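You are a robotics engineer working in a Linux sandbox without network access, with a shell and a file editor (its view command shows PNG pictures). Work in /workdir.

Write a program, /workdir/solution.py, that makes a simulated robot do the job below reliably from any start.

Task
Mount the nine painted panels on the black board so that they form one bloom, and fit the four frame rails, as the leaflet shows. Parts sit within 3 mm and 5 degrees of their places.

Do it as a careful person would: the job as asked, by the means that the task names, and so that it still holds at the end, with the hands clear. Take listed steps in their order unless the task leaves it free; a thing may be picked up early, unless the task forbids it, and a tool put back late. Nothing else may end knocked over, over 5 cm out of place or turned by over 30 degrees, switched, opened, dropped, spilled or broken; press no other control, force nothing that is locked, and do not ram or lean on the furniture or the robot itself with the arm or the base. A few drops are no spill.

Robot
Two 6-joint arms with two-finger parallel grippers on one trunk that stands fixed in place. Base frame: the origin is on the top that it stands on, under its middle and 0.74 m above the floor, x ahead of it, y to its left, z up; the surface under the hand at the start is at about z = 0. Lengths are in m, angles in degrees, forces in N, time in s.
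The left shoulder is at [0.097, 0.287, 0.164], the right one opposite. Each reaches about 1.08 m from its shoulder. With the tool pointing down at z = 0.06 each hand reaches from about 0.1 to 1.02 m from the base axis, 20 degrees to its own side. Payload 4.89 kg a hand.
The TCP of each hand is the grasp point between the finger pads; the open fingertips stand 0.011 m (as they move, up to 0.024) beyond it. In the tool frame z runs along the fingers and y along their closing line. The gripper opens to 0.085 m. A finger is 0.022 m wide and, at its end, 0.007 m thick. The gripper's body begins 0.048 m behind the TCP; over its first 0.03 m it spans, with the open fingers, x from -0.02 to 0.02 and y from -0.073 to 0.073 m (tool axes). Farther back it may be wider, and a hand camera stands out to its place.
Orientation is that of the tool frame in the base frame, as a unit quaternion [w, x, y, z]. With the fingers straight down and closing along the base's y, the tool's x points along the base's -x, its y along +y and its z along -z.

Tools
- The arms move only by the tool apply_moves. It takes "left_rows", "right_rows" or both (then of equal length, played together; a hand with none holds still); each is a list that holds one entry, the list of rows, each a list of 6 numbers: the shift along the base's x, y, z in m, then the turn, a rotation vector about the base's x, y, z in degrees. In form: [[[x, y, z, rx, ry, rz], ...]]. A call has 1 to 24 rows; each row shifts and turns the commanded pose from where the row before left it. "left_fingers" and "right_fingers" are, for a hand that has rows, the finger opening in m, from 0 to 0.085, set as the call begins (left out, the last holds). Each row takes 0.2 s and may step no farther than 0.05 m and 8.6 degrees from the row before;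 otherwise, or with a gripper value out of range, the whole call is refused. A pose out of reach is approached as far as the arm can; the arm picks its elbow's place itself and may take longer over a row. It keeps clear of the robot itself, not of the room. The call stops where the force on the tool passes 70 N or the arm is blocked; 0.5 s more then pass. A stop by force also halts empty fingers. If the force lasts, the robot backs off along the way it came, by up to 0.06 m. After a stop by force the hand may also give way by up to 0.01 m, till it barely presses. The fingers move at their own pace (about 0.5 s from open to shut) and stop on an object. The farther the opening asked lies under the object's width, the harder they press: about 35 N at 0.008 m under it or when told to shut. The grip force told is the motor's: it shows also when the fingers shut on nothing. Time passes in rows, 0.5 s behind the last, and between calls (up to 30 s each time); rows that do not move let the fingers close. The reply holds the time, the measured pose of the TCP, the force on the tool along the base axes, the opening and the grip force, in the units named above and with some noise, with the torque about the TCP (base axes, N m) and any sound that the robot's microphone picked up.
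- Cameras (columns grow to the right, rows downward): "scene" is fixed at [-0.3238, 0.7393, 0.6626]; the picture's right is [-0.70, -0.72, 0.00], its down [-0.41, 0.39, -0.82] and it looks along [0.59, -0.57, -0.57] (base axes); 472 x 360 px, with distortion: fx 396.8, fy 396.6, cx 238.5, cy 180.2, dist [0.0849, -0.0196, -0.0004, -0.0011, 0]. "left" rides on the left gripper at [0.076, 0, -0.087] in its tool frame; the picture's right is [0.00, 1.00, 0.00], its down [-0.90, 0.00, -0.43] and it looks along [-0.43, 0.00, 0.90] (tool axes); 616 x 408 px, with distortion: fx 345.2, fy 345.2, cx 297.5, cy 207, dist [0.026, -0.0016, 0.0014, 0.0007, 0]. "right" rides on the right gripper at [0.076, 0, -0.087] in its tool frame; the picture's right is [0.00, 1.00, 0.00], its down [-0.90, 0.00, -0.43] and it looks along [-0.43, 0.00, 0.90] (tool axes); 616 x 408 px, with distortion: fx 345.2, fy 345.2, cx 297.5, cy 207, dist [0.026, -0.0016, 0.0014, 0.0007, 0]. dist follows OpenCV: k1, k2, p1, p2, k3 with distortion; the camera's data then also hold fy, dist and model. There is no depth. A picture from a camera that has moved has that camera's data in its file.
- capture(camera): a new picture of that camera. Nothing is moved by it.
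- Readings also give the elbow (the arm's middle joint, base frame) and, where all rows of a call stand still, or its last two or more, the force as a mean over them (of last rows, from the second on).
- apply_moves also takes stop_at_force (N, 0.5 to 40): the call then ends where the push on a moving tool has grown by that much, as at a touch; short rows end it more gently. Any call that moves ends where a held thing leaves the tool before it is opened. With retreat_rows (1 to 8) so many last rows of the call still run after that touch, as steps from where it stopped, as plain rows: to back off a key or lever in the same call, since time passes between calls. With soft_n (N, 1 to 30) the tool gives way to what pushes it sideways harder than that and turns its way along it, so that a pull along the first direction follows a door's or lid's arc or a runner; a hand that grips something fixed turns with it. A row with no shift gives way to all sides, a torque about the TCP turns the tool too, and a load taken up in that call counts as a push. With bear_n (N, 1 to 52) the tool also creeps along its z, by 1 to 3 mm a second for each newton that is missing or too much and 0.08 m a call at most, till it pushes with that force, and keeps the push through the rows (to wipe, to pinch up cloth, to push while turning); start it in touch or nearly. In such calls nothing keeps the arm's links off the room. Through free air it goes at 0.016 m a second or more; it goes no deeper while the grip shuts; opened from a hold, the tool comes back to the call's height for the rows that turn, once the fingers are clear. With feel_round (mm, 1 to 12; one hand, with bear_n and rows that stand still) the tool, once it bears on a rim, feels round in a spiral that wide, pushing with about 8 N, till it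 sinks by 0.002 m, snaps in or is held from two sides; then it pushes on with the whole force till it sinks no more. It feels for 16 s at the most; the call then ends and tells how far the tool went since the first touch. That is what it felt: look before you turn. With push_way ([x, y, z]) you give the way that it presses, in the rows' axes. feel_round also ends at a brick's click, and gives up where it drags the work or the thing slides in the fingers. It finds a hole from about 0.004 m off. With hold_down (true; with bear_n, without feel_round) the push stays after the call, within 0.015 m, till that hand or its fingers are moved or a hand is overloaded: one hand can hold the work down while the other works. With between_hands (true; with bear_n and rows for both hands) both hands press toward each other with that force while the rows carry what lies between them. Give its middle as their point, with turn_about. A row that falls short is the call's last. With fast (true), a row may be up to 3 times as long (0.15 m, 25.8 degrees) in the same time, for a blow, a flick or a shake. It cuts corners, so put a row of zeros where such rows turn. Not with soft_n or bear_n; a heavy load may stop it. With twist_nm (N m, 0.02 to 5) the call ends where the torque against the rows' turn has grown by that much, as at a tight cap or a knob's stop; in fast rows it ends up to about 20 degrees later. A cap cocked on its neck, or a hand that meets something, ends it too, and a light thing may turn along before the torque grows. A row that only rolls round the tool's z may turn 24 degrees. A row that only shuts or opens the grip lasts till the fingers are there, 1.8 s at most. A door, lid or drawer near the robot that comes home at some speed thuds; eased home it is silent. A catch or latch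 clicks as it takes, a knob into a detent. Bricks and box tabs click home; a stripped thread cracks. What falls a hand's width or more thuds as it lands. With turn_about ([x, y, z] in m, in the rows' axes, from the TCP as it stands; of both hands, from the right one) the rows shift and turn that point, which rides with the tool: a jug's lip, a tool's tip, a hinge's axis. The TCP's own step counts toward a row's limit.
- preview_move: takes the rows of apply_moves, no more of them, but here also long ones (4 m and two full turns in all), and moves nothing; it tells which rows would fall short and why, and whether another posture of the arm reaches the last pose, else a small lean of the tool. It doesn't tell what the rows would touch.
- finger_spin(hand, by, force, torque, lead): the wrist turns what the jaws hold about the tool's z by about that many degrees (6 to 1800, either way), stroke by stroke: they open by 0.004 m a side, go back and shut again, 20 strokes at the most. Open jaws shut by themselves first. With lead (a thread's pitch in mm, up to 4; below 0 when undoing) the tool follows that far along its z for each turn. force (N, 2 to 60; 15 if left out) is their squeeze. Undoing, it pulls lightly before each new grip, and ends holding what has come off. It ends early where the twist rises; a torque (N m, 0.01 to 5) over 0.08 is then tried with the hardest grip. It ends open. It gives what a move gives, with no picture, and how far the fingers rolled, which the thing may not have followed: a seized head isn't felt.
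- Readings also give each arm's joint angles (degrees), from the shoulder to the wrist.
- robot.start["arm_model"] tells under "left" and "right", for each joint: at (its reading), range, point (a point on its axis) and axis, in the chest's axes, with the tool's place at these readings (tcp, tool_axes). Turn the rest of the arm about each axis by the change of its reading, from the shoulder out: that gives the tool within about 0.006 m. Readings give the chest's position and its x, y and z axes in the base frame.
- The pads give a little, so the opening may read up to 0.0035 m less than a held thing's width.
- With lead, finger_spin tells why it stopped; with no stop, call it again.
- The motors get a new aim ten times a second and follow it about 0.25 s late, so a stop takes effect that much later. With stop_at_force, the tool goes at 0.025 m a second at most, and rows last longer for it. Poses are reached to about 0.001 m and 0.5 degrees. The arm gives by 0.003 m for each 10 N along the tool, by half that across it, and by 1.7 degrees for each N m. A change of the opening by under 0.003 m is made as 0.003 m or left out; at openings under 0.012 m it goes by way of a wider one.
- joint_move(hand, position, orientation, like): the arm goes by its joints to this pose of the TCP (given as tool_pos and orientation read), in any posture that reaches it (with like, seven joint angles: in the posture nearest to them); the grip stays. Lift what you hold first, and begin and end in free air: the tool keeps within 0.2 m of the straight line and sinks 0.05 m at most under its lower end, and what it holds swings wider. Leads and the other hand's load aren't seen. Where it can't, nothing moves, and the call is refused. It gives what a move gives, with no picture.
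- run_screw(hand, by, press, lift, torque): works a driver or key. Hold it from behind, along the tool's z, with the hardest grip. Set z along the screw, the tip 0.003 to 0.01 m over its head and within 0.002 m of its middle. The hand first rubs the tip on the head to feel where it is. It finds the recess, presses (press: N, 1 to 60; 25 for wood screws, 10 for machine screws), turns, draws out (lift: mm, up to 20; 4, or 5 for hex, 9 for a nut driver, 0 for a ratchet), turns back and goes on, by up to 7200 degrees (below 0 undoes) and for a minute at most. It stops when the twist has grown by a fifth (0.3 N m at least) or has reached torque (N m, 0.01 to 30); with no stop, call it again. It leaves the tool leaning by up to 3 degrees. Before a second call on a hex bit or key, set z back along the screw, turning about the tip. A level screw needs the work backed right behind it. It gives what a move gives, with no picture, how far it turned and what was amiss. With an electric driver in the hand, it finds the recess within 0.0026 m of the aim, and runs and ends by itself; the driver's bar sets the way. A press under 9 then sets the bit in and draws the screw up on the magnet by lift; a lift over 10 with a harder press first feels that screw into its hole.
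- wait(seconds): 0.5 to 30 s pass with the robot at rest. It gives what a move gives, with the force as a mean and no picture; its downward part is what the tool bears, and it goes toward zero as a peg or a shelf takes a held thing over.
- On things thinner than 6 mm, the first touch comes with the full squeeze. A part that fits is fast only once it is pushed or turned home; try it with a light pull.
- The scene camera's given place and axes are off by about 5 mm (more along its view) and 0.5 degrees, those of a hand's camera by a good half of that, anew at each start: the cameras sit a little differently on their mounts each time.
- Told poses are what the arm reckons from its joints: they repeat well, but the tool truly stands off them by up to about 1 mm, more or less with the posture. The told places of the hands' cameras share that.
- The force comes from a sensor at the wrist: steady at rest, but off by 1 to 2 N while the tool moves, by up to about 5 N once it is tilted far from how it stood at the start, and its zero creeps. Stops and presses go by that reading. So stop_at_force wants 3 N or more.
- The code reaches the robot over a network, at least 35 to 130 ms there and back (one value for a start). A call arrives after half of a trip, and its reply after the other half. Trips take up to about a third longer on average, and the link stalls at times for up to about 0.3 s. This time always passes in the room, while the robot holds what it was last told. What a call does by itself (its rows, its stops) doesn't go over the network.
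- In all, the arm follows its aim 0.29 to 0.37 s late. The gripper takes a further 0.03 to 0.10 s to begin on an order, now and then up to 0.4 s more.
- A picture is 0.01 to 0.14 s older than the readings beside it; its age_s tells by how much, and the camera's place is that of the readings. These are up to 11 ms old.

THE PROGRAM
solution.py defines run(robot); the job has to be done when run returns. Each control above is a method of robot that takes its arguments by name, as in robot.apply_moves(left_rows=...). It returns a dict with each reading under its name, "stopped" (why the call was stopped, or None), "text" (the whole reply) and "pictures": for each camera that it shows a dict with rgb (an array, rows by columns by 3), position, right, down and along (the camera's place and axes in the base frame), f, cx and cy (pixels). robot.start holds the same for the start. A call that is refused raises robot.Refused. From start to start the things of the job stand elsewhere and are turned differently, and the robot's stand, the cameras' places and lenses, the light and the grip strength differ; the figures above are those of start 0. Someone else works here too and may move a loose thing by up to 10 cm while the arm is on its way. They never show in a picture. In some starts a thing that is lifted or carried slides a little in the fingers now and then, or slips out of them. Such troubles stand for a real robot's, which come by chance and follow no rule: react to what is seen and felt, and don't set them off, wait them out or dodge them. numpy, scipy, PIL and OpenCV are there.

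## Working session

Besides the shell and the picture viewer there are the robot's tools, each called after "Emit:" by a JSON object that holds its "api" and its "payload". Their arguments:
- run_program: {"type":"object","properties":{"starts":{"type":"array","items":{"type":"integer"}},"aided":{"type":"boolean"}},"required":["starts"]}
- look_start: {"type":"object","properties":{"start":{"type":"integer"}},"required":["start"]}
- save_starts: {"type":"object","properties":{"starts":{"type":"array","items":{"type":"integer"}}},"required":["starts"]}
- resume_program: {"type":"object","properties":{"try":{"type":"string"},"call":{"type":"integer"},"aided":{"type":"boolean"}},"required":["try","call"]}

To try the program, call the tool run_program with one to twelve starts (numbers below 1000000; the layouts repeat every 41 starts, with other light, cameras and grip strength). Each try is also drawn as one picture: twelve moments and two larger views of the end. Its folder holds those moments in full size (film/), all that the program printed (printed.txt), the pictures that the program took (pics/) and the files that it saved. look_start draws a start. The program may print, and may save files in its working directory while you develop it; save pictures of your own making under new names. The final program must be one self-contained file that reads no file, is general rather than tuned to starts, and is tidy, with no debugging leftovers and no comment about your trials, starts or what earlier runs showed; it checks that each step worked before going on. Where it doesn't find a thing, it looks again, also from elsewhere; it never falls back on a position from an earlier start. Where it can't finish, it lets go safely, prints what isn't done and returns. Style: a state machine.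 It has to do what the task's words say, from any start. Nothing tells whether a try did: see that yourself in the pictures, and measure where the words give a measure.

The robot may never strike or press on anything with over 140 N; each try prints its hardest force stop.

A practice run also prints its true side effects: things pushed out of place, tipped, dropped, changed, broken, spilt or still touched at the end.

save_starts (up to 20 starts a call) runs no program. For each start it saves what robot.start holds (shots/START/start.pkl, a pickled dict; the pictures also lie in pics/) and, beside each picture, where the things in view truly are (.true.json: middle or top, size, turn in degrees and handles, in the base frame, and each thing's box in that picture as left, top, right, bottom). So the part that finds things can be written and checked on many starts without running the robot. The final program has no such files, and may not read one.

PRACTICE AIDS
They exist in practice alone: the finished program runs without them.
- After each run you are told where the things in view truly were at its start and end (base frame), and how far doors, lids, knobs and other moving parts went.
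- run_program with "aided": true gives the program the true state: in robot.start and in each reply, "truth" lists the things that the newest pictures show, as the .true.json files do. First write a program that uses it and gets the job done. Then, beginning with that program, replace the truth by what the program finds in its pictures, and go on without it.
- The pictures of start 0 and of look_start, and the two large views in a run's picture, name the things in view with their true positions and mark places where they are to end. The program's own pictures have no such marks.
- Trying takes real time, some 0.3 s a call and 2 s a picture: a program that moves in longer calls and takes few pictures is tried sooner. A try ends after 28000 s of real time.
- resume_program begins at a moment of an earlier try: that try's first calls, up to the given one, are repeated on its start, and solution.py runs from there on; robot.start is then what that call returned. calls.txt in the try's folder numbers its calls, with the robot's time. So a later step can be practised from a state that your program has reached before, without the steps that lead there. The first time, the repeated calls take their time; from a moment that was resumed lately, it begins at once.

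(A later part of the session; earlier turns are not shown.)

```bash
cd /workdir && wc -l src/*.py && cat src/a_geometry.py src/b_models.py
```

```text
   152 src/a_geometry.py
   200 src/b_models.py
   373 src/c_vision.py
   183 src/d_arm.py
   276 src/e_scene.py
   252 src/f_motion.py
   301 src/g_grasps.py
   437 src/h_job.py
  2174 total
"""Mounts nine painted panels and four frame rails on the black board of the "Framed Bloom" kit.

The hand cameras find the parts by fitting models of them, and are calibrated on the board.
A state machine then takes the parts in the leaflet's order and checks each step.
Lengths are in metres, angles in degrees, and poses are 4 x 4 matrices in the base frame.
"""
import base64
import copy
import itertools
from dataclasses import dataclass, field

import cv2
import numpy as np
from scipy.optimize import least_squares
from scipy.spatial import ConvexHull
from scipy.spatial.transform import Rotation

# ---------------------------------------------------------------- geometry

X_AXIS, Y_AXIS, UP = np.eye(3)


def pose(shift=(0, 0, 0), turn=(0, 0, 0)):
    """Pose, or stack of poses, from a shift and a rotation vector."""
    shift, turn = np.broadcast_arrays(np.asarray(shift, float), np.asarray(turn, float))
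    result = np.tile(np.eye(4), shift.shape[:-1] + (1, 1))
    result[..., :3, :3] = Rotation.from_rotvec(np.radians(turn)).as_matrix()
    result[..., :3, 3] = shift
    return result


def flat_pose(x, y, z, yaw):
    x, y, z, yaw = np.broadcast_arrays(x, y, z, yaw)
    return pose(np.stack([x, y, z], -1), yaw[..., None] * UP)


def shifted(frame, shift):
    result = frame.copy()
    result[..., :3, 3] += shift
    return result


def inverse(frame):
    return np.linalg.inv(frame)


def rotate(frame, vectors):
    return vectors @ np.swapaxes(frame[..., :3, :3], -1, -2)


def apply(frame, points):
    return rotate(frame, points) + frame[..., None, :3, 3]


def turn_between(start, end):
    """Rotation vector, about the base axes, that turns one pose into another."""
    return Rotation.from_matrix(rotate(start, end[..., :3, :3])).as_rotvec(degrees=True)


def gap_between(start, end):
    return norm(end[..., :3, 3] - start[..., :3, 3]), norm(turn_between(start, end))


def yaw_of(frame):
    return np.degrees(np.arctan2(frame[1, 0], frame[0, 0]))


def tilt_of(frame):
    return np.degrees(np.arccos(np.clip(frame[2, 2], -1, 1)))


def norm(vectors):
    return np.linalg.norm(vectors, axis=-1)


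def unit(vectors):
    return vectors / np.maximum(norm(vectors), 1e-12)[..., None]


def dot(a, b):
    return (a * b).sum(-1)


def grid(*axes):
    return np.stack(np.meshgrid(*axes, indexing="ij"), -1).reshape(-1, len(axes)).astype(float)


def spread(low, high, step):
    """Middles of equal cells, about one step wide, between two bounds."""
    count = max(1, round((high - low) / step))
    return low + (np.arange(count) + 0.5) * (high - low) / count


def circle(radius, z, count):
    angle = np.arange(count) * 2 * np.pi / count
    return np.c_[radius * np.cos(angle), radius * np.sin(angle), np.full(count, z)]


def segment_distances(first, second):
    """Distances between all segments (..., n, 2, 3) and all segments (..., m, 2, 3)."""
    u = (first[..., 1, :] - first[..., 0, :])[..., :, None, :]
    v = (second[..., 1, :] - second[..., 0, :])[..., None, :, :]
    w = first[..., :, None, 0, :] - second[..., None, :, 0, :]
    uu, vv, uv, uw, vw = dot(u, u) + 1e-12, dot(v, v) + 1e-12, dot(u, v), dot(u, w), dot(v, w)
    s = np.clip((uv * vw - uw * vv) / (uu * vv - uv * uv + 1e-14), 0, 1)
    t = np.clip((uv * s + vw) / vv, 0, 1)
    s = np.clip((uv * t - uw) / uu, 0, 1)
    return norm(w + s[..., None] * u - t[..., None] * v)


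@dataclass
class Solid:
    """Convex body: its corners, and its faces as outward normals with offsets."""
    corners: np.ndarray
    normals: np.ndarray
    offsets: np.ndarray

    @staticmethod
    def around(points):
        points = np.asarray(points, float)
        planes = ConvexHull(points).equations
        planes = planes[np.unique(planes.round(5) + 0.0, axis=0, return_index=True)[1]]
        return Solid(points, planes[:, :3], planes[:, 3])

    @staticmethod
    def box(xs, ys, zs):
        return Solid.around(grid(xs, ys, zs))

    def at(self, frame):
        normals = rotate(frame, self.normals)
        return Solid(apply(frame, self.corners), normals, self.offsets - normals @ frame[:3, 3])

    def grown(self, margin):
        return Solid(self.corners, self.normals, self.offsets - margin)

    def distance(self, points):
        """Signed distance; beside edges and corners it errs on the near side."""
        return (points @ self.normals.T + self.offsets).max(-1)

    def hides(self, points, eye, margin=-0.0002):
        """Which points have this body, grown by the margin, between them and the eye."""
        outside = points @ self.normals.T + self.offsets - margin
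        rate = (eye - points) @ self.normals.T
        crossing = -outside / np.where(np.abs(rate) < 1e-12, 1e-12, rate)
        enter = np.where(rate <= -1e-12, crossing, 0).max(-1)
        leave = np.where(rate > -1e-12, crossing, 1).min(-1)
        return np.maximum(enter, 0) < np.minimum(leave, 1)

    def edges(self):
        on_face = np.abs(self.corners @ self.normals.T + self.offsets) < 1e-6
        pairs = itertools.combinations(range(len(self.corners)), 2)
        return [self.corners[[a, b]] for a, b in pairs if (on_face[a] & on_face[b]).sum() >= 2]


# ---------------------------------------------------------------- models of the things

# Board frame: x runs from the near row to the far row of the leaflet's top view, y to its left.
BOARD_HALF = np.array([0.107, 0.114])
BOARD_TOP, BLOCK_TOP, PIN_TOP = 0.009, 0.019, 0.031
PINS = BOARD_HALF - 0.009
ROWS = ((0.0555, 0.043), (-0.005, 0.054), (-0.0605, 0.033))         # middle, depth
COLUMNS = ((0.065, 0.038), (0.005, 0.058), (-0.06, 0.048))          # middle, width
PANEL_HEIGHT, PANEL_WALL = 0.018, 0.0075
RAIL_WIDTH, RAIL_HEIGHT, RAIL_LAP, HOLE_RADIUS = 0.018, 0.022, 0.0185, 0.0035
CLOCK_RADIUS, CLOCK_HEIGHTS = 0.085, (0.03, 0.038)
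LEAFLET_HALF, LEAFLET_HEIGHT, LEAFLET_RIDGE = np.array([0.0965, 0.21]), 0.265, 0.043

TABLE_RGB = np.array([140.0, 160.0, 128.0])
BOARD_RGB, BLOCK_RGB, RAIL_RGB = (50, 48, 48), (188, 158, 108), (150, 117, 74)
PAPER_RGB, CLOCK_RGB = (178, 176, 168), (38, 58, 88)
SHADE = 0.62                            # how bright a face is that stands upright
PAINT_BLURS = np.array([0.0007, 0.0012, 0.0019, 0.003])

# The bloom as the leaflet shows it from above, without the gaps: a WebP picture, one pixel a millimetre.
BLOOM = """
@BLOOM@
"""


@dataclass(eq=False)
class Model:
    """What a thing looks like: solids, points on its edges, and coloured points on its faces."""
    name: str
    solids: list
    edge_points: np.ndarray
    edge_ways: np.ndarray
    edge_normals: np.ndarray            # the two faces that meet at each edge point
    skin_points: np.ndarray
    skin_normals: np.ndarray
    skin_colours: np.ndarray            # one set for each of PAINT_BLURS
    half: np.ndarray
    crease_weight: float = 0.6          # of edges between two faces in view, against outline edges
    patterned: bool = False
    mottle: float = 1.0                 # how far its colours may stray, in clear differences
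    turn_range: float = 360.0
    turn_step: float = 12.0
    tipped: list = ()                   # models of the same part on its sides and on its face
    upright: "Model" = None             # for one of those: the part's usual model, and the turn away from it
    turn: np.ndarray = None

    @property
    def kind(self):
        return self.upright or self


def edge_samples(solid, step, wanted=lambda middle: True, shortest=0.008):
    """Rows of point, direction and the two face normals, along the edges of a solid."""
    rows = []
    for start, end in solid.edges():
        length = norm(end - start)
        on_edge = np.abs(solid.normals @ (start + end) / 2 + solid.offsets) < 1e-6
        if length >= shortest:
            points = start + spread(0.001, length - 0.001, step)[:, None] * unit(end - start)
            rows += [[point, unit(end - start), *solid.normals[on_edge][:2]] for point in points if wanted(point)]
    return rows


def ring_samples(middle, radius, count):
    return [[middle + point, unit(np.cross(UP, point)), UP, -UP] for point in circle(radius, 0, count)]


def build_model(name, solids, edges, patches, half, **traits):
    """Patches are (points, normal, colour); the colour is one for all, or one for each blur and point."""
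    edges = np.array(edges)
    normals = np.vstack([np.broadcast_to(normal, points.shape) for points, normal, _ in patches])
    colours = np.concatenate([np.broadcast_to(colour, (len(PAINT_BLURS),) + points.shape)
                              for points, _, colour in patches], 1)
    return Model(name, solids, edges[:, 0], edges[:, 1], edges[:, 2:], np.vstack([patch[0] for patch in patches]),
                 normals, colour_features(colours), np.array(half), **traits)


def tipped_model(model, turn, edges, patches, **traits):
    """A part's model after a turn onto another face. The edges and patches are those of all its faces."""
    turn = pose(turn=turn).round()
    patches = [(rotate(turn, points), rotate(turn, normal), np.multiply(colour, 1 if normal @ turn[2, :3] else SHADE))
               for points, normal, colour in patches if normal @ turn[2, :3] >= 0]
    return build_model(model.name, [solid.at(turn) for solid in model.solids], rotate(turn, np.array(edges)), patches,
                       np.abs(rotate(turn, model.half)), upright=model, turn=turn, **traits)


def panel_model(bloom, row, column):
    """A box with a pocket underneath. The paint at the rim of its face runs down its sides."""
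    depth, width = ROWS[row][1], COLUMNS[column][1]
    top, left = (round(1000 * sum(size for _, size in cells)) for cells in (ROWS[:row], COLUMNS[:column]))
    paint = bloom[top:top + round(1000 * depth), left:left + round(1000 * width)]
    half = np.array([depth, width, PANEL_HEIGHT]) / 2
    box = Solid.box(*np.c_[-half, half])

    def face(normal):
        points = grid(*((n * h,) if n else spread(-h + 0.002, h - 0.002, 0.003) for n, h in zip(normal, half)))
        pixels = np.clip((1000 * (half[:2] - points[:, :2]) - 0.5)[:, ::-1], 1, np.array(paint.shape[1::-1]) - 2)
        return points, normal, [sample(cv2.GaussianBlur(paint, (0, 0), 1000 * blur), pixels) for blur in PAINT_BLURS]

    edges = edge_samples(box, 0.004)
    model = build_model(f"panel {3 * row + column + 1}", [box], edges, [face(UP)], half, patterned=True)
    inner, back = half - [PANEL_WALL, PANEL_WALL, 0], face(-UP)[0]
    edges += edge_samples(Solid.box(*np.c_[-inner, inner]), 0.004, lambda point: point[2] < 1e-4 - half[2])
    patches = [face(normal) for normal in (UP, X_AXIS, -X_AXIS, Y_AXIS, -Y_AXIS)]
    patches.append((back[(np.abs(back) > inner + 0.001).any(1)], -UP, BLOCK_RGB))
    turns = (90 * X_AXIS, -90 * X_AXIS, 90 * Y_AXIS, -90 * Y_AXIS, 180 * X_AXIS)
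    model.tipped = [tipped_model(model, turn, edges, patches, patterned=True) for turn in turns]
    return model


def rail_model(name, length, tabs_up):
    """A bar with half-lapped ends; its tabs lie at the top or at the bottom."""
    half = np.array([length, RAIL_WIDTH, RAIL_HEIGHT]) / 2
    shoulder, sides = half[0] - RAIL_LAP, (-half[1], half[1])
    tab_faces = {1: half[2] * tabs_up, -1: -half[2] * (not tabs_up)}        # heights of their tops and bottoms
    body = Solid.box((-shoulder, shoulder), sides, (-half[2], half[2]))
    tabs = Solid.box((-half[0], half[0]), sides, list(tab_faces.values()))
    edges = edge_samples(body, 0.006, lambda p: abs(p[0]) < shoulder - 1e-4)
    edges += edge_samples(body, 0.002, lambda p: abs(p[0]) > shoulder - 1e-4 and (p[2] > 0) != tabs_up)
    edges += edge_samples(tabs, 0.002, lambda p: abs(p[0]) > shoulder)
    along, ends = spread(-shoulder, shoulder, 0.008), np.outer((-1, 1), half[0] - np.array([0.003, 0.014])).ravel()

    def holes(side):
        middles = grid((0.009 - half[0], half[0] - 0.009), (0,), (tab_faces[side],))
        return sum((ring_samples(middle, HOLE_RADIUS, 14) for middle in middles), [])

    def face(side):
        points = [grid(along, (-0.005, 0, 0.005), (side * half[2],)), grid(ends, (-0.006, 0.006), (tab_faces[side],))]
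        return np.vstack(points), side * UP, RAIL_RGB

    def flank(side):
        points = [grid(along, (side * half[1],), (-0.007, 0, 0.007)),
                  grid(ends, (side * half[1],), tab_faces[-1] + np.array([0.003, 0.008]))]
        return np.vstack(points), side * Y_AXIS, RAIL_RGB

    traits = dict(turn_range=180.0, turn_step=3.0)
    model = build_model(name, [body, tabs], edges + holes(1), [face(1)], half, **traits)
    model.tipped = [tipped_model(model, 90 * side * X_AXIS, edges, [flank(side)], **traits) for side in (-1, 1)]
    model.tipped.append(tipped_model(model, 180 * X_AXIS, edges + holes(-1), [face(-1)], **traits))
    return model


def board_model():
    slab = Solid.box(*np.c_[-BOARD_HALF, BOARD_HALF], (0, BOARD_TOP))
    blocks = []
    for (x, depth), (y, width) in itertools.product(ROWS, COLUMNS):
        half = np.array([depth, width]) / 2 - PANEL_WALL
        levels = ((half, BOARD_TOP), (half, BLOCK_TOP - 0.0035), (half - 0.0025, BLOCK_TOP))
        blocks.append(Solid.around(np.vstack([grid(*np.c_[-h, h], (z,)) for h, z in levels]) + [x, y, 0]))
    pins = [Solid.around(np.vstack([circle(0.003, z, 8) for z in (BOARD_TOP, PIN_TOP)]) + [x, y, 0])
            for x, y in grid(*np.c_[-PINS, PINS])]
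    cleats = [Solid.box((s * 0.1075, s * 0.1235), (y - 0.015, y + 0.015), (0, 0.007))
              for s in (-1, 1) for y in (-0.0685, 0.0685)]
    cleats += [Solid.box((-0.015, 0.015), (s * 0.1145, s * 0.1305), (0, 0.007)) for s in (-1, 1)]
    edges = edge_samples(slab, 0.008, shortest=0.1) + sum((edge_samples(block, 0.005) for block in blocks), [])
    points = grid(*(spread(-h, h, 0.012) for h in BOARD_HALF), (BLOCK_TOP - 0.0005,))
    to_block = np.min([block.distance(points) for block in blocks], 0)
    patches = [(points[to_block < 0] + 0.0005 * UP, UP, BLOCK_RGB),
               (points[to_block > 0.008] * [1, 1, 0] + BOARD_TOP * UP, UP, BOARD_RGB)]
    return build_model("board", [slab] + blocks + pins + cleats, edges, patches, np.r_[BOARD_HALF, BOARD_TOP],
                       crease_weight=0.0, patterned=True, turn_step=5.0)


def clock_model():
    """The raised clock face of the neighbouring kit, which may overhang a rail."""
    low, high = CLOCK_HEIGHTS
    disc = Solid.around(np.vstack([circle(CLOCK_RADIUS + 0.001, z, 24) for z in (low, high)]))
    puck = Solid.around(np.vstack([circle(0.042, z, 12) for z in (0, low)]))
    patches = [(np.vstack([circle(0.078, high, 24), circle(0.064, high, 24)]), UP, CLOCK_RGB),
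               (circle(0.015, high, 8), UP, (112, 122, 122))]
    return build_model("clock face", [disc, puck], ring_samples(high * UP, CLOCK_RADIUS, 60), patches,
                       (CLOCK_RADIUS, CLOCK_RADIUS, high), mottle=2.2, turn_range=1.0)


def leaflet_model():
    """A card that leans back from its front edge, which lies towards -x."""
    depth, width = LEAFLET_HALF
    tent = Solid.around(np.vstack([grid((-depth, depth), (-width, width), (0,)),
                                   grid((LEAFLET_RIDGE, depth), (-width, width), (LEAFLET_HEIGHT,))]))
    slope = unit(np.array([LEAFLET_RIDGE + depth, 0, LEAFLET_HEIGHT]))
    facing = np.cross(slope, [0, 1, 0])
    on_face = lambda ups, ys: np.array([[-depth, y, 0] + up * slope for up, y in grid(ups, ys)])
    along, ups = spread(-width, width, 0.015), spread(0, 0.12, 0.015)
    edges = [[point, (0, 1, 0), facing, -UP] for point in on_face((0,), along)]
    edges += [[point, slope, facing, -facing] for point in on_face(ups, (-width, width))]
    patches = [(on_face((0.008,), along), facing, PAPER_RGB),
               (on_face(ups, (-width + 0.007, width - 0.007)), facing, PAPER_RGB),
               (grid((-depth - 0.012,), along, (0,)), UP, TABLE_RGB),
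               (grid((-depth - 0.005, -depth + 0.01), (-width - 0.015, width + 0.015), (0,)), UP, TABLE_RGB)]
    return build_model("leaflet", [tent], edges, patches, (depth, width, LEAFLET_HEIGHT), turn_step=3.0)


def kit_models():
    """The nine panels by row and column, and the two kinds of rail."""
    picture = cv2.imdecode(np.frombuffer(base64.b64decode(BLOOM), np.uint8), cv2.IMREAD_COLOR)
    bloom = picture[..., ::-1].astype(np.float32)
    panels = {cell: panel_model(bloom, *cell) for cell in itertools.product(range(3), repeat=2)}
    return panels, rail_model("short rail", 2 * BOARD_HALF[0], False), rail_model("long rail", 2 * BOARD_HALF[1], True)
```

```bash
cd /workdir && cat src/c_vision.py
```

```text
# ---------------------------------------------------------------- vision

def sample(image, pixels):
    """Image values at pixel positions of any shape; zero outside."""
    flat = np.asarray(pixels, np.float32).reshape(-1, 2)
    padded = np.pad(flat, ((0, -len(flat) % 1024 if len(flat) else 1024), (0, 0))).reshape(-1, 1024, 2)
    values = cv2.remap(image, padded, None, cv2.INTER_LINEAR)
    return values.reshape((-1,) + image.shape[2:])[:len(flat)].reshape(pixels.shape[:-1] + image.shape[2:])


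def colour_features(rgb):
    """Log brightness and two axes of chromaticity, scaled so that one is a clear difference."""
    rgb = np.asarray(rgb, np.float32)
    red, green, blue = np.moveaxis(rgb, -1, 0)
    total = red + green + blue + 45
    return np.stack([np.log(total) / 0.3, (red - green) / total / 0.07,
                     (red + green - 2 * blue) / total / 0.13], -1).astype(np.float32)


def finger_solids(opening):
    """Pads and links of the fingers in the tool frame, as the hand camera sees them."""
    tip, inner = tip_reach(opening), opening / 2
    solids = []
    for side in (-1, 1):
        slab = lambda x, ys, z: grid((-x, x), side * np.array(ys), (z,))
        solids += [Solid.around(np.vstack([slab(0.011, (inner, inner + 0.007), z) for z in (tip, tip - 0.0375)])),
                   Solid.around(np.vstack([slab(0.008, (inner + 0.007, inner + 0.0135), tip - 0.006),
                                           slab(0.008, (inner, inner + 0.016), tip - 0.04)])),
                   Solid.around(np.vstack([slab(0.015, (inner, inner + 0.014), tip - 0.037),
                                           slab(0.015, (inner + 0.02, inner + 0.034), tip - 0.044),
                                           slab(0.02, (0.008 + inner / 4, 0.07), -0.055)]))]
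    return solids


class View:
    """One picture of a hand camera, undistorted, with the layers that the fitting reads."""

    def __init__(self, picture, arm, links=np.zeros((0, 2, 3)), link_radii=np.zeros(0)):
        self.arm = arm
        self.links, self.link_radii = links, link_radii
        self.tool, self.opening = arm.pose, arm.opening
        self.lens = np.array([[picture["f"], 0, picture["cx"]], [0, picture["fy"], picture["cy"]], [0, 0, 1]])
        raw = np.asarray(picture["rgb"], np.float32)
        maps = cv2.initUndistortRectifyMap(self.lens, np.array(picture["dist"], float), None, self.lens,
                                           raw.shape[1::-1], cv2.CV_32FC1)
        self.rgb = cv2.remap(raw, *maps, cv2.INTER_CUBIC, borderMode=cv2.BORDER_REPLICATE).clip(0, 255)
        self.balance = np.ones(3, np.float32)
        self.clear = self.finger_mask()
        self.layers = {}

    @property
    def frame(self):
        return self.tool @ self.arm.mount

    def project(self, points, frames=np.eye(4)):
        """Pixels of points that are given in one frame, or in each of a stack of frames."""
        matrices = (self.lens @ (inverse(self.frame) @ frames)[..., :3, :]).astype(np.float32)
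        rays = np.float32(points) @ np.swapaxes(matrices[..., :3], -1, -2) + matrices[..., None, :, 3]
        return rays[..., :2] / np.maximum(rays[..., 2:], 1e-3)

    def finger_mask(self):
        """One where the picture shows the scene, zero on the fingers and the border."""
        mask = np.zeros(self.rgb.shape[:2], np.float32)
        mask[3:-3, 3:-3] = 1
        for solid in finger_solids(self.opening):
            outline = cv2.convexHull(self.project(solid.corners, self.tool)).round().astype(np.int32)
            cv2.fillConvexPoly(mask, outline, 0)
            cv2.polylines(mask, [outline], True, 0, 7 if self.arm.board is not None else 25)
        return mask

    def cover(self, solid):
        """Lets what shows of this solid count next to nothing, since parts may lie under it."""
        if apply(inverse(self.frame), solid.corners)[:, 2].min() > 0.02:
            outline = cv2.convexHull(self.project(solid.corners)).round().astype(np.int32)
            self.clear = np.minimum(self.clear, cv2.fillConvexPoly(np.ones_like(self.clear), outline, 0.02))

    def table_colour(self):
        """Median colour of the bare table, or None where too little of it shows."""
        pixels = cv2.blur(self.rgb, (5, 5))[self.clear > 0][::7]
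        features, table = colour_features(pixels), colour_features(TABLE_RGB)
        chosen = (norm(features[:, 1:] - table[1:]) < 1.0) & (np.abs(features[:, 0] - table[0]) < 2.0)
        if chosen.mean() < 0.15:
            return None
        middle = np.median(features[chosen], 0)
        return np.median(pixels[chosen & (norm((features - middle) * [0.5, 2, 2]) < 1)], 0)

    def layer(self, kind, blur):
        """Colour features, or strength and doubled direction of edges, blurred by about so many pixels."""
        level = int(np.clip(round(2 * np.log2(max(blur, 0.1))), -1, 8))
        if (kind, level) not in self.layers:
            sigma = 2 ** (level / 2)
            rgb = self.rgb * self.balance
            if kind == "colour":
                result = colour_features(cv2.GaussianBlur(rgb, (0, 0), sigma))
            else:
                soft = np.sqrt(cv2.GaussianBlur(rgb, (0, 0), 0.8) + 10)
                dx, dy = (cv2.Sobel(soft, cv2.CV_32F, *order) / 8 for order in ((1, 0), (0, 1)))
                xx, yy, xy = dot(dx, dx), dot(dy, dy), dot(dx, dy)
                result = np.dstack([xx - yy, 2 * xy]) / (xx + yy + 0.25 ** 2)[..., None]
                result = cv2.GaussianBlur(result, (0, 0), sigma) * np.float32(np.hypot(1, sigma / 1.3))
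            self.layers[kind, level] = result
        return self.layers[kind, level]

    def pixels_per_metre(self, point):
        return self.lens[0, 0] / norm(point - self.frame[:3, 3])

    def sees(self, points, solids=()):
        """Which points, given in the base frame, lie in the picture and are not hidden."""
        eye = self.frame[:3, 3]
        seen = sample(self.clear, self.project(points)) > 0.99
        seen[seen] = in_sight(np.broadcast_to(eye, points[seen].shape), points[seen], self.links, self.link_radii)
        for solid in solids:
            seen[seen] = ~solid.hides(points[seen], eye)
        return seen


def in_sight(eyes, points, links, radii):
    """Which lines of sight pass all the robot's links."""
    return (segment_distances(np.stack([eyes, points], 1), links) > radii).all(1)


def eyes_in(view, frames):
    """The camera's place in each of a stack of frames."""
    return np.einsum("nji,nj->ni", frames[:, :3, :3], view.frame[:3, 3] - frames[:, :3, 3])


def facing(eyes, points, normals):
    return eyes @ normals.T > dot(points, normals)


def edge_weights(model, eyes):
    first, second = (facing(eyes, model.edge_points, model.edge_normals[:, i]) for i in (0, 1))
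    return (first ^ second) + model.crease_weight * (first & second)


def unhidden(view, model, frame, others):
    """Which skin points and edge points no solid hides, be it the model's own or another."""
    solids = [solid.at(frame) for solid in model.solids] + list(others)
    eye = view.frame[:3, 3]
    result = []
    for points in (apply(frame, model.skin_points), apply(frame, model.edge_points)):
        hidden = [solid.hides(points, eye) for solid in solids]
        result.append(np.flatnonzero(~np.any(hidden, 0)))
    return result


def colour_match(view, model, frames, blur, chosen):
    """For each pose: likeness of the colours, correlation of the pattern, and the share in view."""
    points = model.skin_points[chosen]
    pixels = view.project(points, frames)
    squareness = np.clip(dot(unit(eyes_in(view, frames)[:, None] - points), model.skin_normals[chosen]) / 0.3, 0, 1)
    weights = sample(view.clear, pixels)
    shown = dot(weights > 0.01, squareness) / np.maximum(squareness.sum(1), 0.08 * len(points))
    weights = weights * squareness
    weights = (weights / (weights.sum(1, keepdims=True) + 1e-6))[..., None].astype(np.float32)
    scale = view.pixels_per_metre(frames[:, :3, 3].mean(0))
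    seen = sample(view.layer("colour", blur * scale), pixels)
    wanted = model.skin_colours[np.abs(PAINT_BLURS - np.hypot(blur, 1 / scale)).argmin(), chosen]
    misfit = seen - wanted
    mean = lambda shares, values: (np.swapaxes(shares, 1, 2) @ values) / (shares.sum(1, keepdims=True) + 1e-6)
    allowed = np.float32([2.0, 0.3, 0.3]) + np.float32([0, 0.12, 0.12]) * np.abs(wanted.mean(0))
    misfit -= np.clip(mean(weights / (1 + np.maximum(misfit[..., :1], 0) ** 2), misfit), -allowed, allowed)
    glint = np.clip(misfit[..., :1] - 0.5, 0, 1) * (dot(misfit[..., 1:], wanted[:, 1:]) < 0)[..., None]
    closeness = 1 / (1 + dot(misfit, misfit) / model.mottle ** 2)[..., None]
    likeness = mean(weights * (1 - 0.7 * glint), closeness)[:, 0, 0]
    if not model.patterned:
        return likeness, likeness, shown
    trust = weights * np.sqrt(closeness) * (1 - 0.95 * glint)
    seen, wanted = seen - mean(trust, seen), wanted - mean(trust, wanted)
    products = [dot(trust[..., 0], dot(a, b)) for a, b in ((seen, wanted), (seen, seen), (wanted, wanted))]
    return likeness, products[0] / np.sqrt((products[1] + 0.01) * (products[2] + 0.01)), shown


def edge_match(view, model, frames, blur, chosen):
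    """For each pose: how well edges in the picture run along the model's, from -1 to about 1."""
    points = model.edge_points[chosen]
    pixels = view.project(points, frames)
    ways = unit(view.project(points + 0.002 * model.edge_ways[chosen], frames) - pixels)
    weights = sample(view.clear, pixels) * edge_weights(model, eyes_in(view, frames))[:, chosen]
    seen = sample(view.layer("edge", blur * view.pixels_per_metre(frames[:, :3, 3].mean(0))), pixels)
    agreement = seen[..., 0] * (ways[..., 1] ** 2 - ways[..., 0] ** 2) - seen[..., 1] * 2 * ways[..., 0] * ways[..., 1]
    return dot(weights, np.minimum(agreement, 1)) / (weights.sum(1) + 2)


def match(view, model, frames, blur, chosen, least_shown=0.6):
    """Score, up to about one, of each pose of the model in the picture."""
    likeness, pattern, shown = colour_match(view, model, frames, blur, chosen[0])
    edges = edge_match(view, model, frames, blur, chosen[1])
    return (0.35 * likeness + 0.3 * pattern + 0.35 * edges) * np.minimum(1, shown / least_shown)


def thinned(indices, count):
    return np.random.default_rng(0).permutation(indices)[:count]


def nudged(frame, steps):
    """The pose moved by steps of (shift, turn), in its own axes."""
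    return frame @ pose(steps[..., :3], steps[..., 3:])


def refine(view, model, frame, leeway, others=(), least_shown=0.6, blurs=(0.003, 0.0016, 0.0008), tries=100):
    """Best pose near a guess, by sampling ever closer round it; leeway is per axis of the model."""
    random = np.random.default_rng(0)
    leeway = np.array(leeway, float)
    middle, scatter = np.zeros(6), np.diag(leeway ** 2)
    for blur in blurs:
        chosen = [thinned(indices, 140) for indices in unhidden(view, model, nudged(frame, middle), others)]
        if min(map(len, chosen)) < 8:
            return frame, 0.0
        scatter += np.diag(np.minimum(leeway, blur * np.r_[1, 1, 1, np.full(3, 50 / norm(model.half))]) ** 2) / 4
        for _ in range(4):
            steps = random.multivariate_normal(middle, scatter, tries, method="eigh")
            steps[0] = middle
            scores = match(view, model, nudged(frame, steps), blur, chosen, least_shown)
            order = np.argsort(0.004 * dot(steps, steps / (leeway ** 2 + 1e-12)) - scores)[:tries // 6]
            offsets = steps[order] - middle
            scatter = 0.25 * scatter + 0.75 * offsets.T @ offsets / len(order)
            middle = steps[order[:tries // 10]].mean(0)
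    frame = nudged(frame, middle)
    return frame, float(match(view, model, frame[None], blurs[-1], chosen, least_shown)[0])


def measure_edges(view, model, frame, reach, others=()):
    """Edges in the picture within reach (pixels) of the model's: model points, pixels, normals, weights."""
    chosen = unhidden(view, model, frame, others)[1]
    weights = edge_weights(model, eyes_in(view, frame[None]))[0, chosen]
    points = model.edge_points[chosen]
    pixels = view.project(points, frame)
    ways = unit(view.project(points + 0.002 * model.edge_ways[chosen], frame) - pixels)
    normals = ways[:, ::-1] * [1, -1]
    offsets = np.arange(-reach - 1, reach + 1.01, 0.25)
    spots = (pixels[:, None, None] + offsets[:, None, None] * normals[:, None, None]
             + np.arange(-2, 3)[:, None] * ways[:, None, None])
    profiles = sample(view.rgb, spots).mean(2)
    slopes = norm(profiles[:, 6:] - profiles[:, :-6])
    offsets = offsets[3:-3]
    best = (slopes * np.exp(-0.5 * (offsets / reach) ** 2))[:, 1:-1].argmax(1) + 1
    near = np.abs(np.arange(len(offsets)) - best[:, None]) <= 5
    strength = (slopes * near).max(1)
    peak = np.maximum(slopes - 0.6 * strength[:, None], 0) * near + 1e-9
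    found = peak @ offsets / peak.sum(1)
    good = (weights > 0) & (strength > 7) & (np.abs(found) < reach - 0.4)
    good &= sample(view.clear, spots[:, ::4, 2]).min(1) > 0.99
    weights = weights * np.minimum(1, strength / 30)
    return points[good], (pixels + found[:, None] * normals)[good], normals[good], weights[good]


def edge_misfit(view, camera, frame, edges):
    """Weighted distances, in pixels, from the model's edges to the measured ones."""
    points, pixels, normals, weights = edges
    rays = apply(inverse(camera) @ frame, points) @ view.lens.T
    return weights * dot(rays[:, :2] / rays[:, 2:] - pixels, normals)


def solve_robustly(misfit, leeway):
    """Parameters that minimise a misfit in pixels with outliers, each held loosely to zero."""
    def terms(values):
        errors = misfit(values * leeway)
        return np.r_[np.sign(errors) * np.sqrt(np.log1p((errors / 0.5) ** 2)), values]
    return least_squares(terms, np.zeros(len(leeway)), method="lm", max_nfev=25 * len(leeway)).x * leeway


def polish(view, model, frame, leeway, others=()):
    """The pose made exact on the edges of the picture."""
    steps = np.zeros(6)
    for reach in (3.0, 2.0):
        edges = measure_edges(view, model, nudged(frame, steps), reach, others)
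        steps = solve_robustly(lambda s: edge_misfit(view, view.frame, nudged(frame, s), edges), np.array(leeway))
    return nudged(frame, steps)


def search(view, model, places, turns=None, keep=3, least_shown=0.6):
    """Likely upright poses of the model, best first, with its origin at any of the places."""
    if turns is None:
        turns = np.arange(0, model.turn_range, model.turn_step)
    everything = np.arange(len(model.skin_points)), np.arange(len(model.edge_points))
    turned = pose(turn=turns[:, None] * UP)
    frames = np.tile(turned, (len(places), 1, 1))
    frames[:, :3, 3] = np.repeat(places, len(turns), 0)
    if not len(frames):
        return []
    likeness, _, shown = colour_match(view, model, frames, 0.003, thinned(everything[0], 14))
    frames = frames[np.argsort(-likeness * np.minimum(1, shown / least_shown))[:2500]]
    scores = match(view, model, frames, 0.003, [thinned(indices, 70) for indices in everything], least_shown)
    return best_apart(model, frames, scores, keep, 0.6 * model.half[:2].min() + 0.008)


def best_apart(model, frames, scores, keep, apart):
    """So many of the best poses, no two of them alike."""
    corners, found = np.diag(model.half * [1, 1, 0]), []
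    while len(found) < keep and scores.max() > 0.3:
        found.append(frames[scores.argmax()])
        scores = np.where(norm(apply(frames, corners) - apply(found[-1], corners)).max(1) < apart, 0, scores)
    return found


def slide_along(view, model, frame, others, least_shown):
    """The pose of a long thing, shifted along its length to where its ends fit best."""
    steps = np.outer(np.arange(-0.06, 0.06, 0.0015), np.eye(6)[0])
    chosen = unhidden(view, model, frame, others)
    if min(map(len, chosen)) < 8:
        return frame
    return nudged(frame, steps[match(view, model, nudged(frame, steps), 0.0012, chosen, least_shown).argmax()])


def with_ends(view, model, frame, score, others, telling=min):
    """The score of a long thing's fit, as far as its ends bear it out; an end that is hidden doesn't count."""
    chosen, axis = unhidden(view, model, frame, others)[1], model.half[:2].argmax()
    nearby = nudged(frame, np.outer(np.linspace(-0.002, 0.002, 9), np.eye(6)[axis]))
    scores = []
    for side in (-1, 1):
        at_end = side * model.edge_points[:, axis] > model.half[axis] - 1.3 * RAIL_LAP
        end = chosen[at_end[chosen]]
        if len(end) > at_end.sum() / 4:
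            in_picture = view.sees(apply(frame, model.edge_points[end])).mean() > 0.9
            scores.append(in_picture * edge_match(view, model, nearby, 0.0008, end).max())
    return min(score, (score + telling(scores, default=0.0) + 0.1) / 2)


def laid_flat(view, model, frame):
    """The pose flat on the table that looks most like this one in the picture."""
    eye, top = view.frame[:3, 3], apply(frame, model.half * UP)[0]
    x, y, _ = eye + (top - eye) * (eye[2] - 2 * model.half[2]) / (eye[2] - top[2])
    return flat_pose(x, y, model.half[2], yaw_of(frame))


def edge_evidence(view, model, frame):
    """Length, in pixels, of the model's edges that the picture bears out, less a share of those it doesn't."""
    shown = unhidden(view, model, frame, ())[1]
    shown = shown[sample(view.clear, view.project(model.edge_points[shown], frame)) > 0.99]
    spans = lambda points: edge_spans(view, model, frame, points)
    points, pixels, _, weights = measure_edges(view, model, frame, 2.5)
    hits = np.minimum(1, 2 * weights) * np.exp(-(norm(pixels - view.project(points, frame)) / 1.2) ** 2)
    expected = edge_weights(model, eyes_in(view, frame[None]))[0, shown] ** 2
    return hits @ spans(points) - 0.35 * expected @ spans(model.edge_points[shown])


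def edge_spans(view, model, frame, points):
    """The length in the picture for which each of these edge points stands."""
    distances = norm(points[:, None] - model.edge_points)
    ways = model.edge_ways[distances.argmin(1)]
    steps = np.where((distances > 1e-6) & (np.abs(ways @ model.edge_ways.T) > 0.8), distances, 1).min(1)
    return norm(view.project(points + np.minimum(steps, 0.006)[:, None] * ways, frame) - view.project(points, frame))


def find_in_hand(view, model, first, last):
    """A held part's pose in the tool frame, and its score. It may have slid and swung between the pads."""
    view = copy.copy(view)
    view.clear = np.pad(np.ones_like(view.clear[3:-3, 3:-3]), 3)        # the fingers hide nothing between them
    closing = np.abs(first[1, :3]).round()
    leeway = lambda slide, swing: np.r_[np.where(closing, 0.001, slide), np.where(closing, swing, 0.5)]
    ahead, down, swing = grid(np.arange(-0.024, 0.025, 0.003), np.arange(-0.003, 0.013, 0.003), range(-36, 37, 4)).T
    pads = np.array([0, 0, tip_reach(view.opening) - 0.008])
    frames = view.tool @ pose(np.c_[ahead, 0 * ahead, down] + pads, np.outer(swing, (0, 1, 0))) @ pose(-pads) @ first
    ends = grid((-model.half[0], model.half[0]), (0,), model.half[2:])
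    frames = frames[sample(view.clear, view.project(ends, frames)).max(1) > 0]
    chosen = [thinned(np.arange(len(points)), 140) for points in (model.skin_points, model.edge_points)]
    guesses = []
    if len(frames):
        guesses += best_apart(model, frames, match(view, model, frames, 0.0016, chosen, 0.35), 3, 0.008)
        guesses += best_apart(model, frames, edge_match(view, model, frames, 0.0012, chosen[1]), 4, 0.006)

    def fit(guess, room, bonus):
        frame, score = refine(view, model, guess, room, least_shown=0.35, blurs=(0.0012, 0.0006))
        frame = polish(view, model, frame, room / 2)
        return edge_evidence(view, model, frame) + 300 * score + bonus, frame, score

    fits = [fit(view.tool @ last, leeway(0.0012, 1.5), 60), fit(view.tool @ last, leeway(0.004, 4), 30)]
    fits += [fit(guess, leeway(0.002, 3), 0) for guess in guesses]
    _, frame, score = max(fits, key=lambda each: each[0])
    return inverse(view.tool) @ frame, score
```

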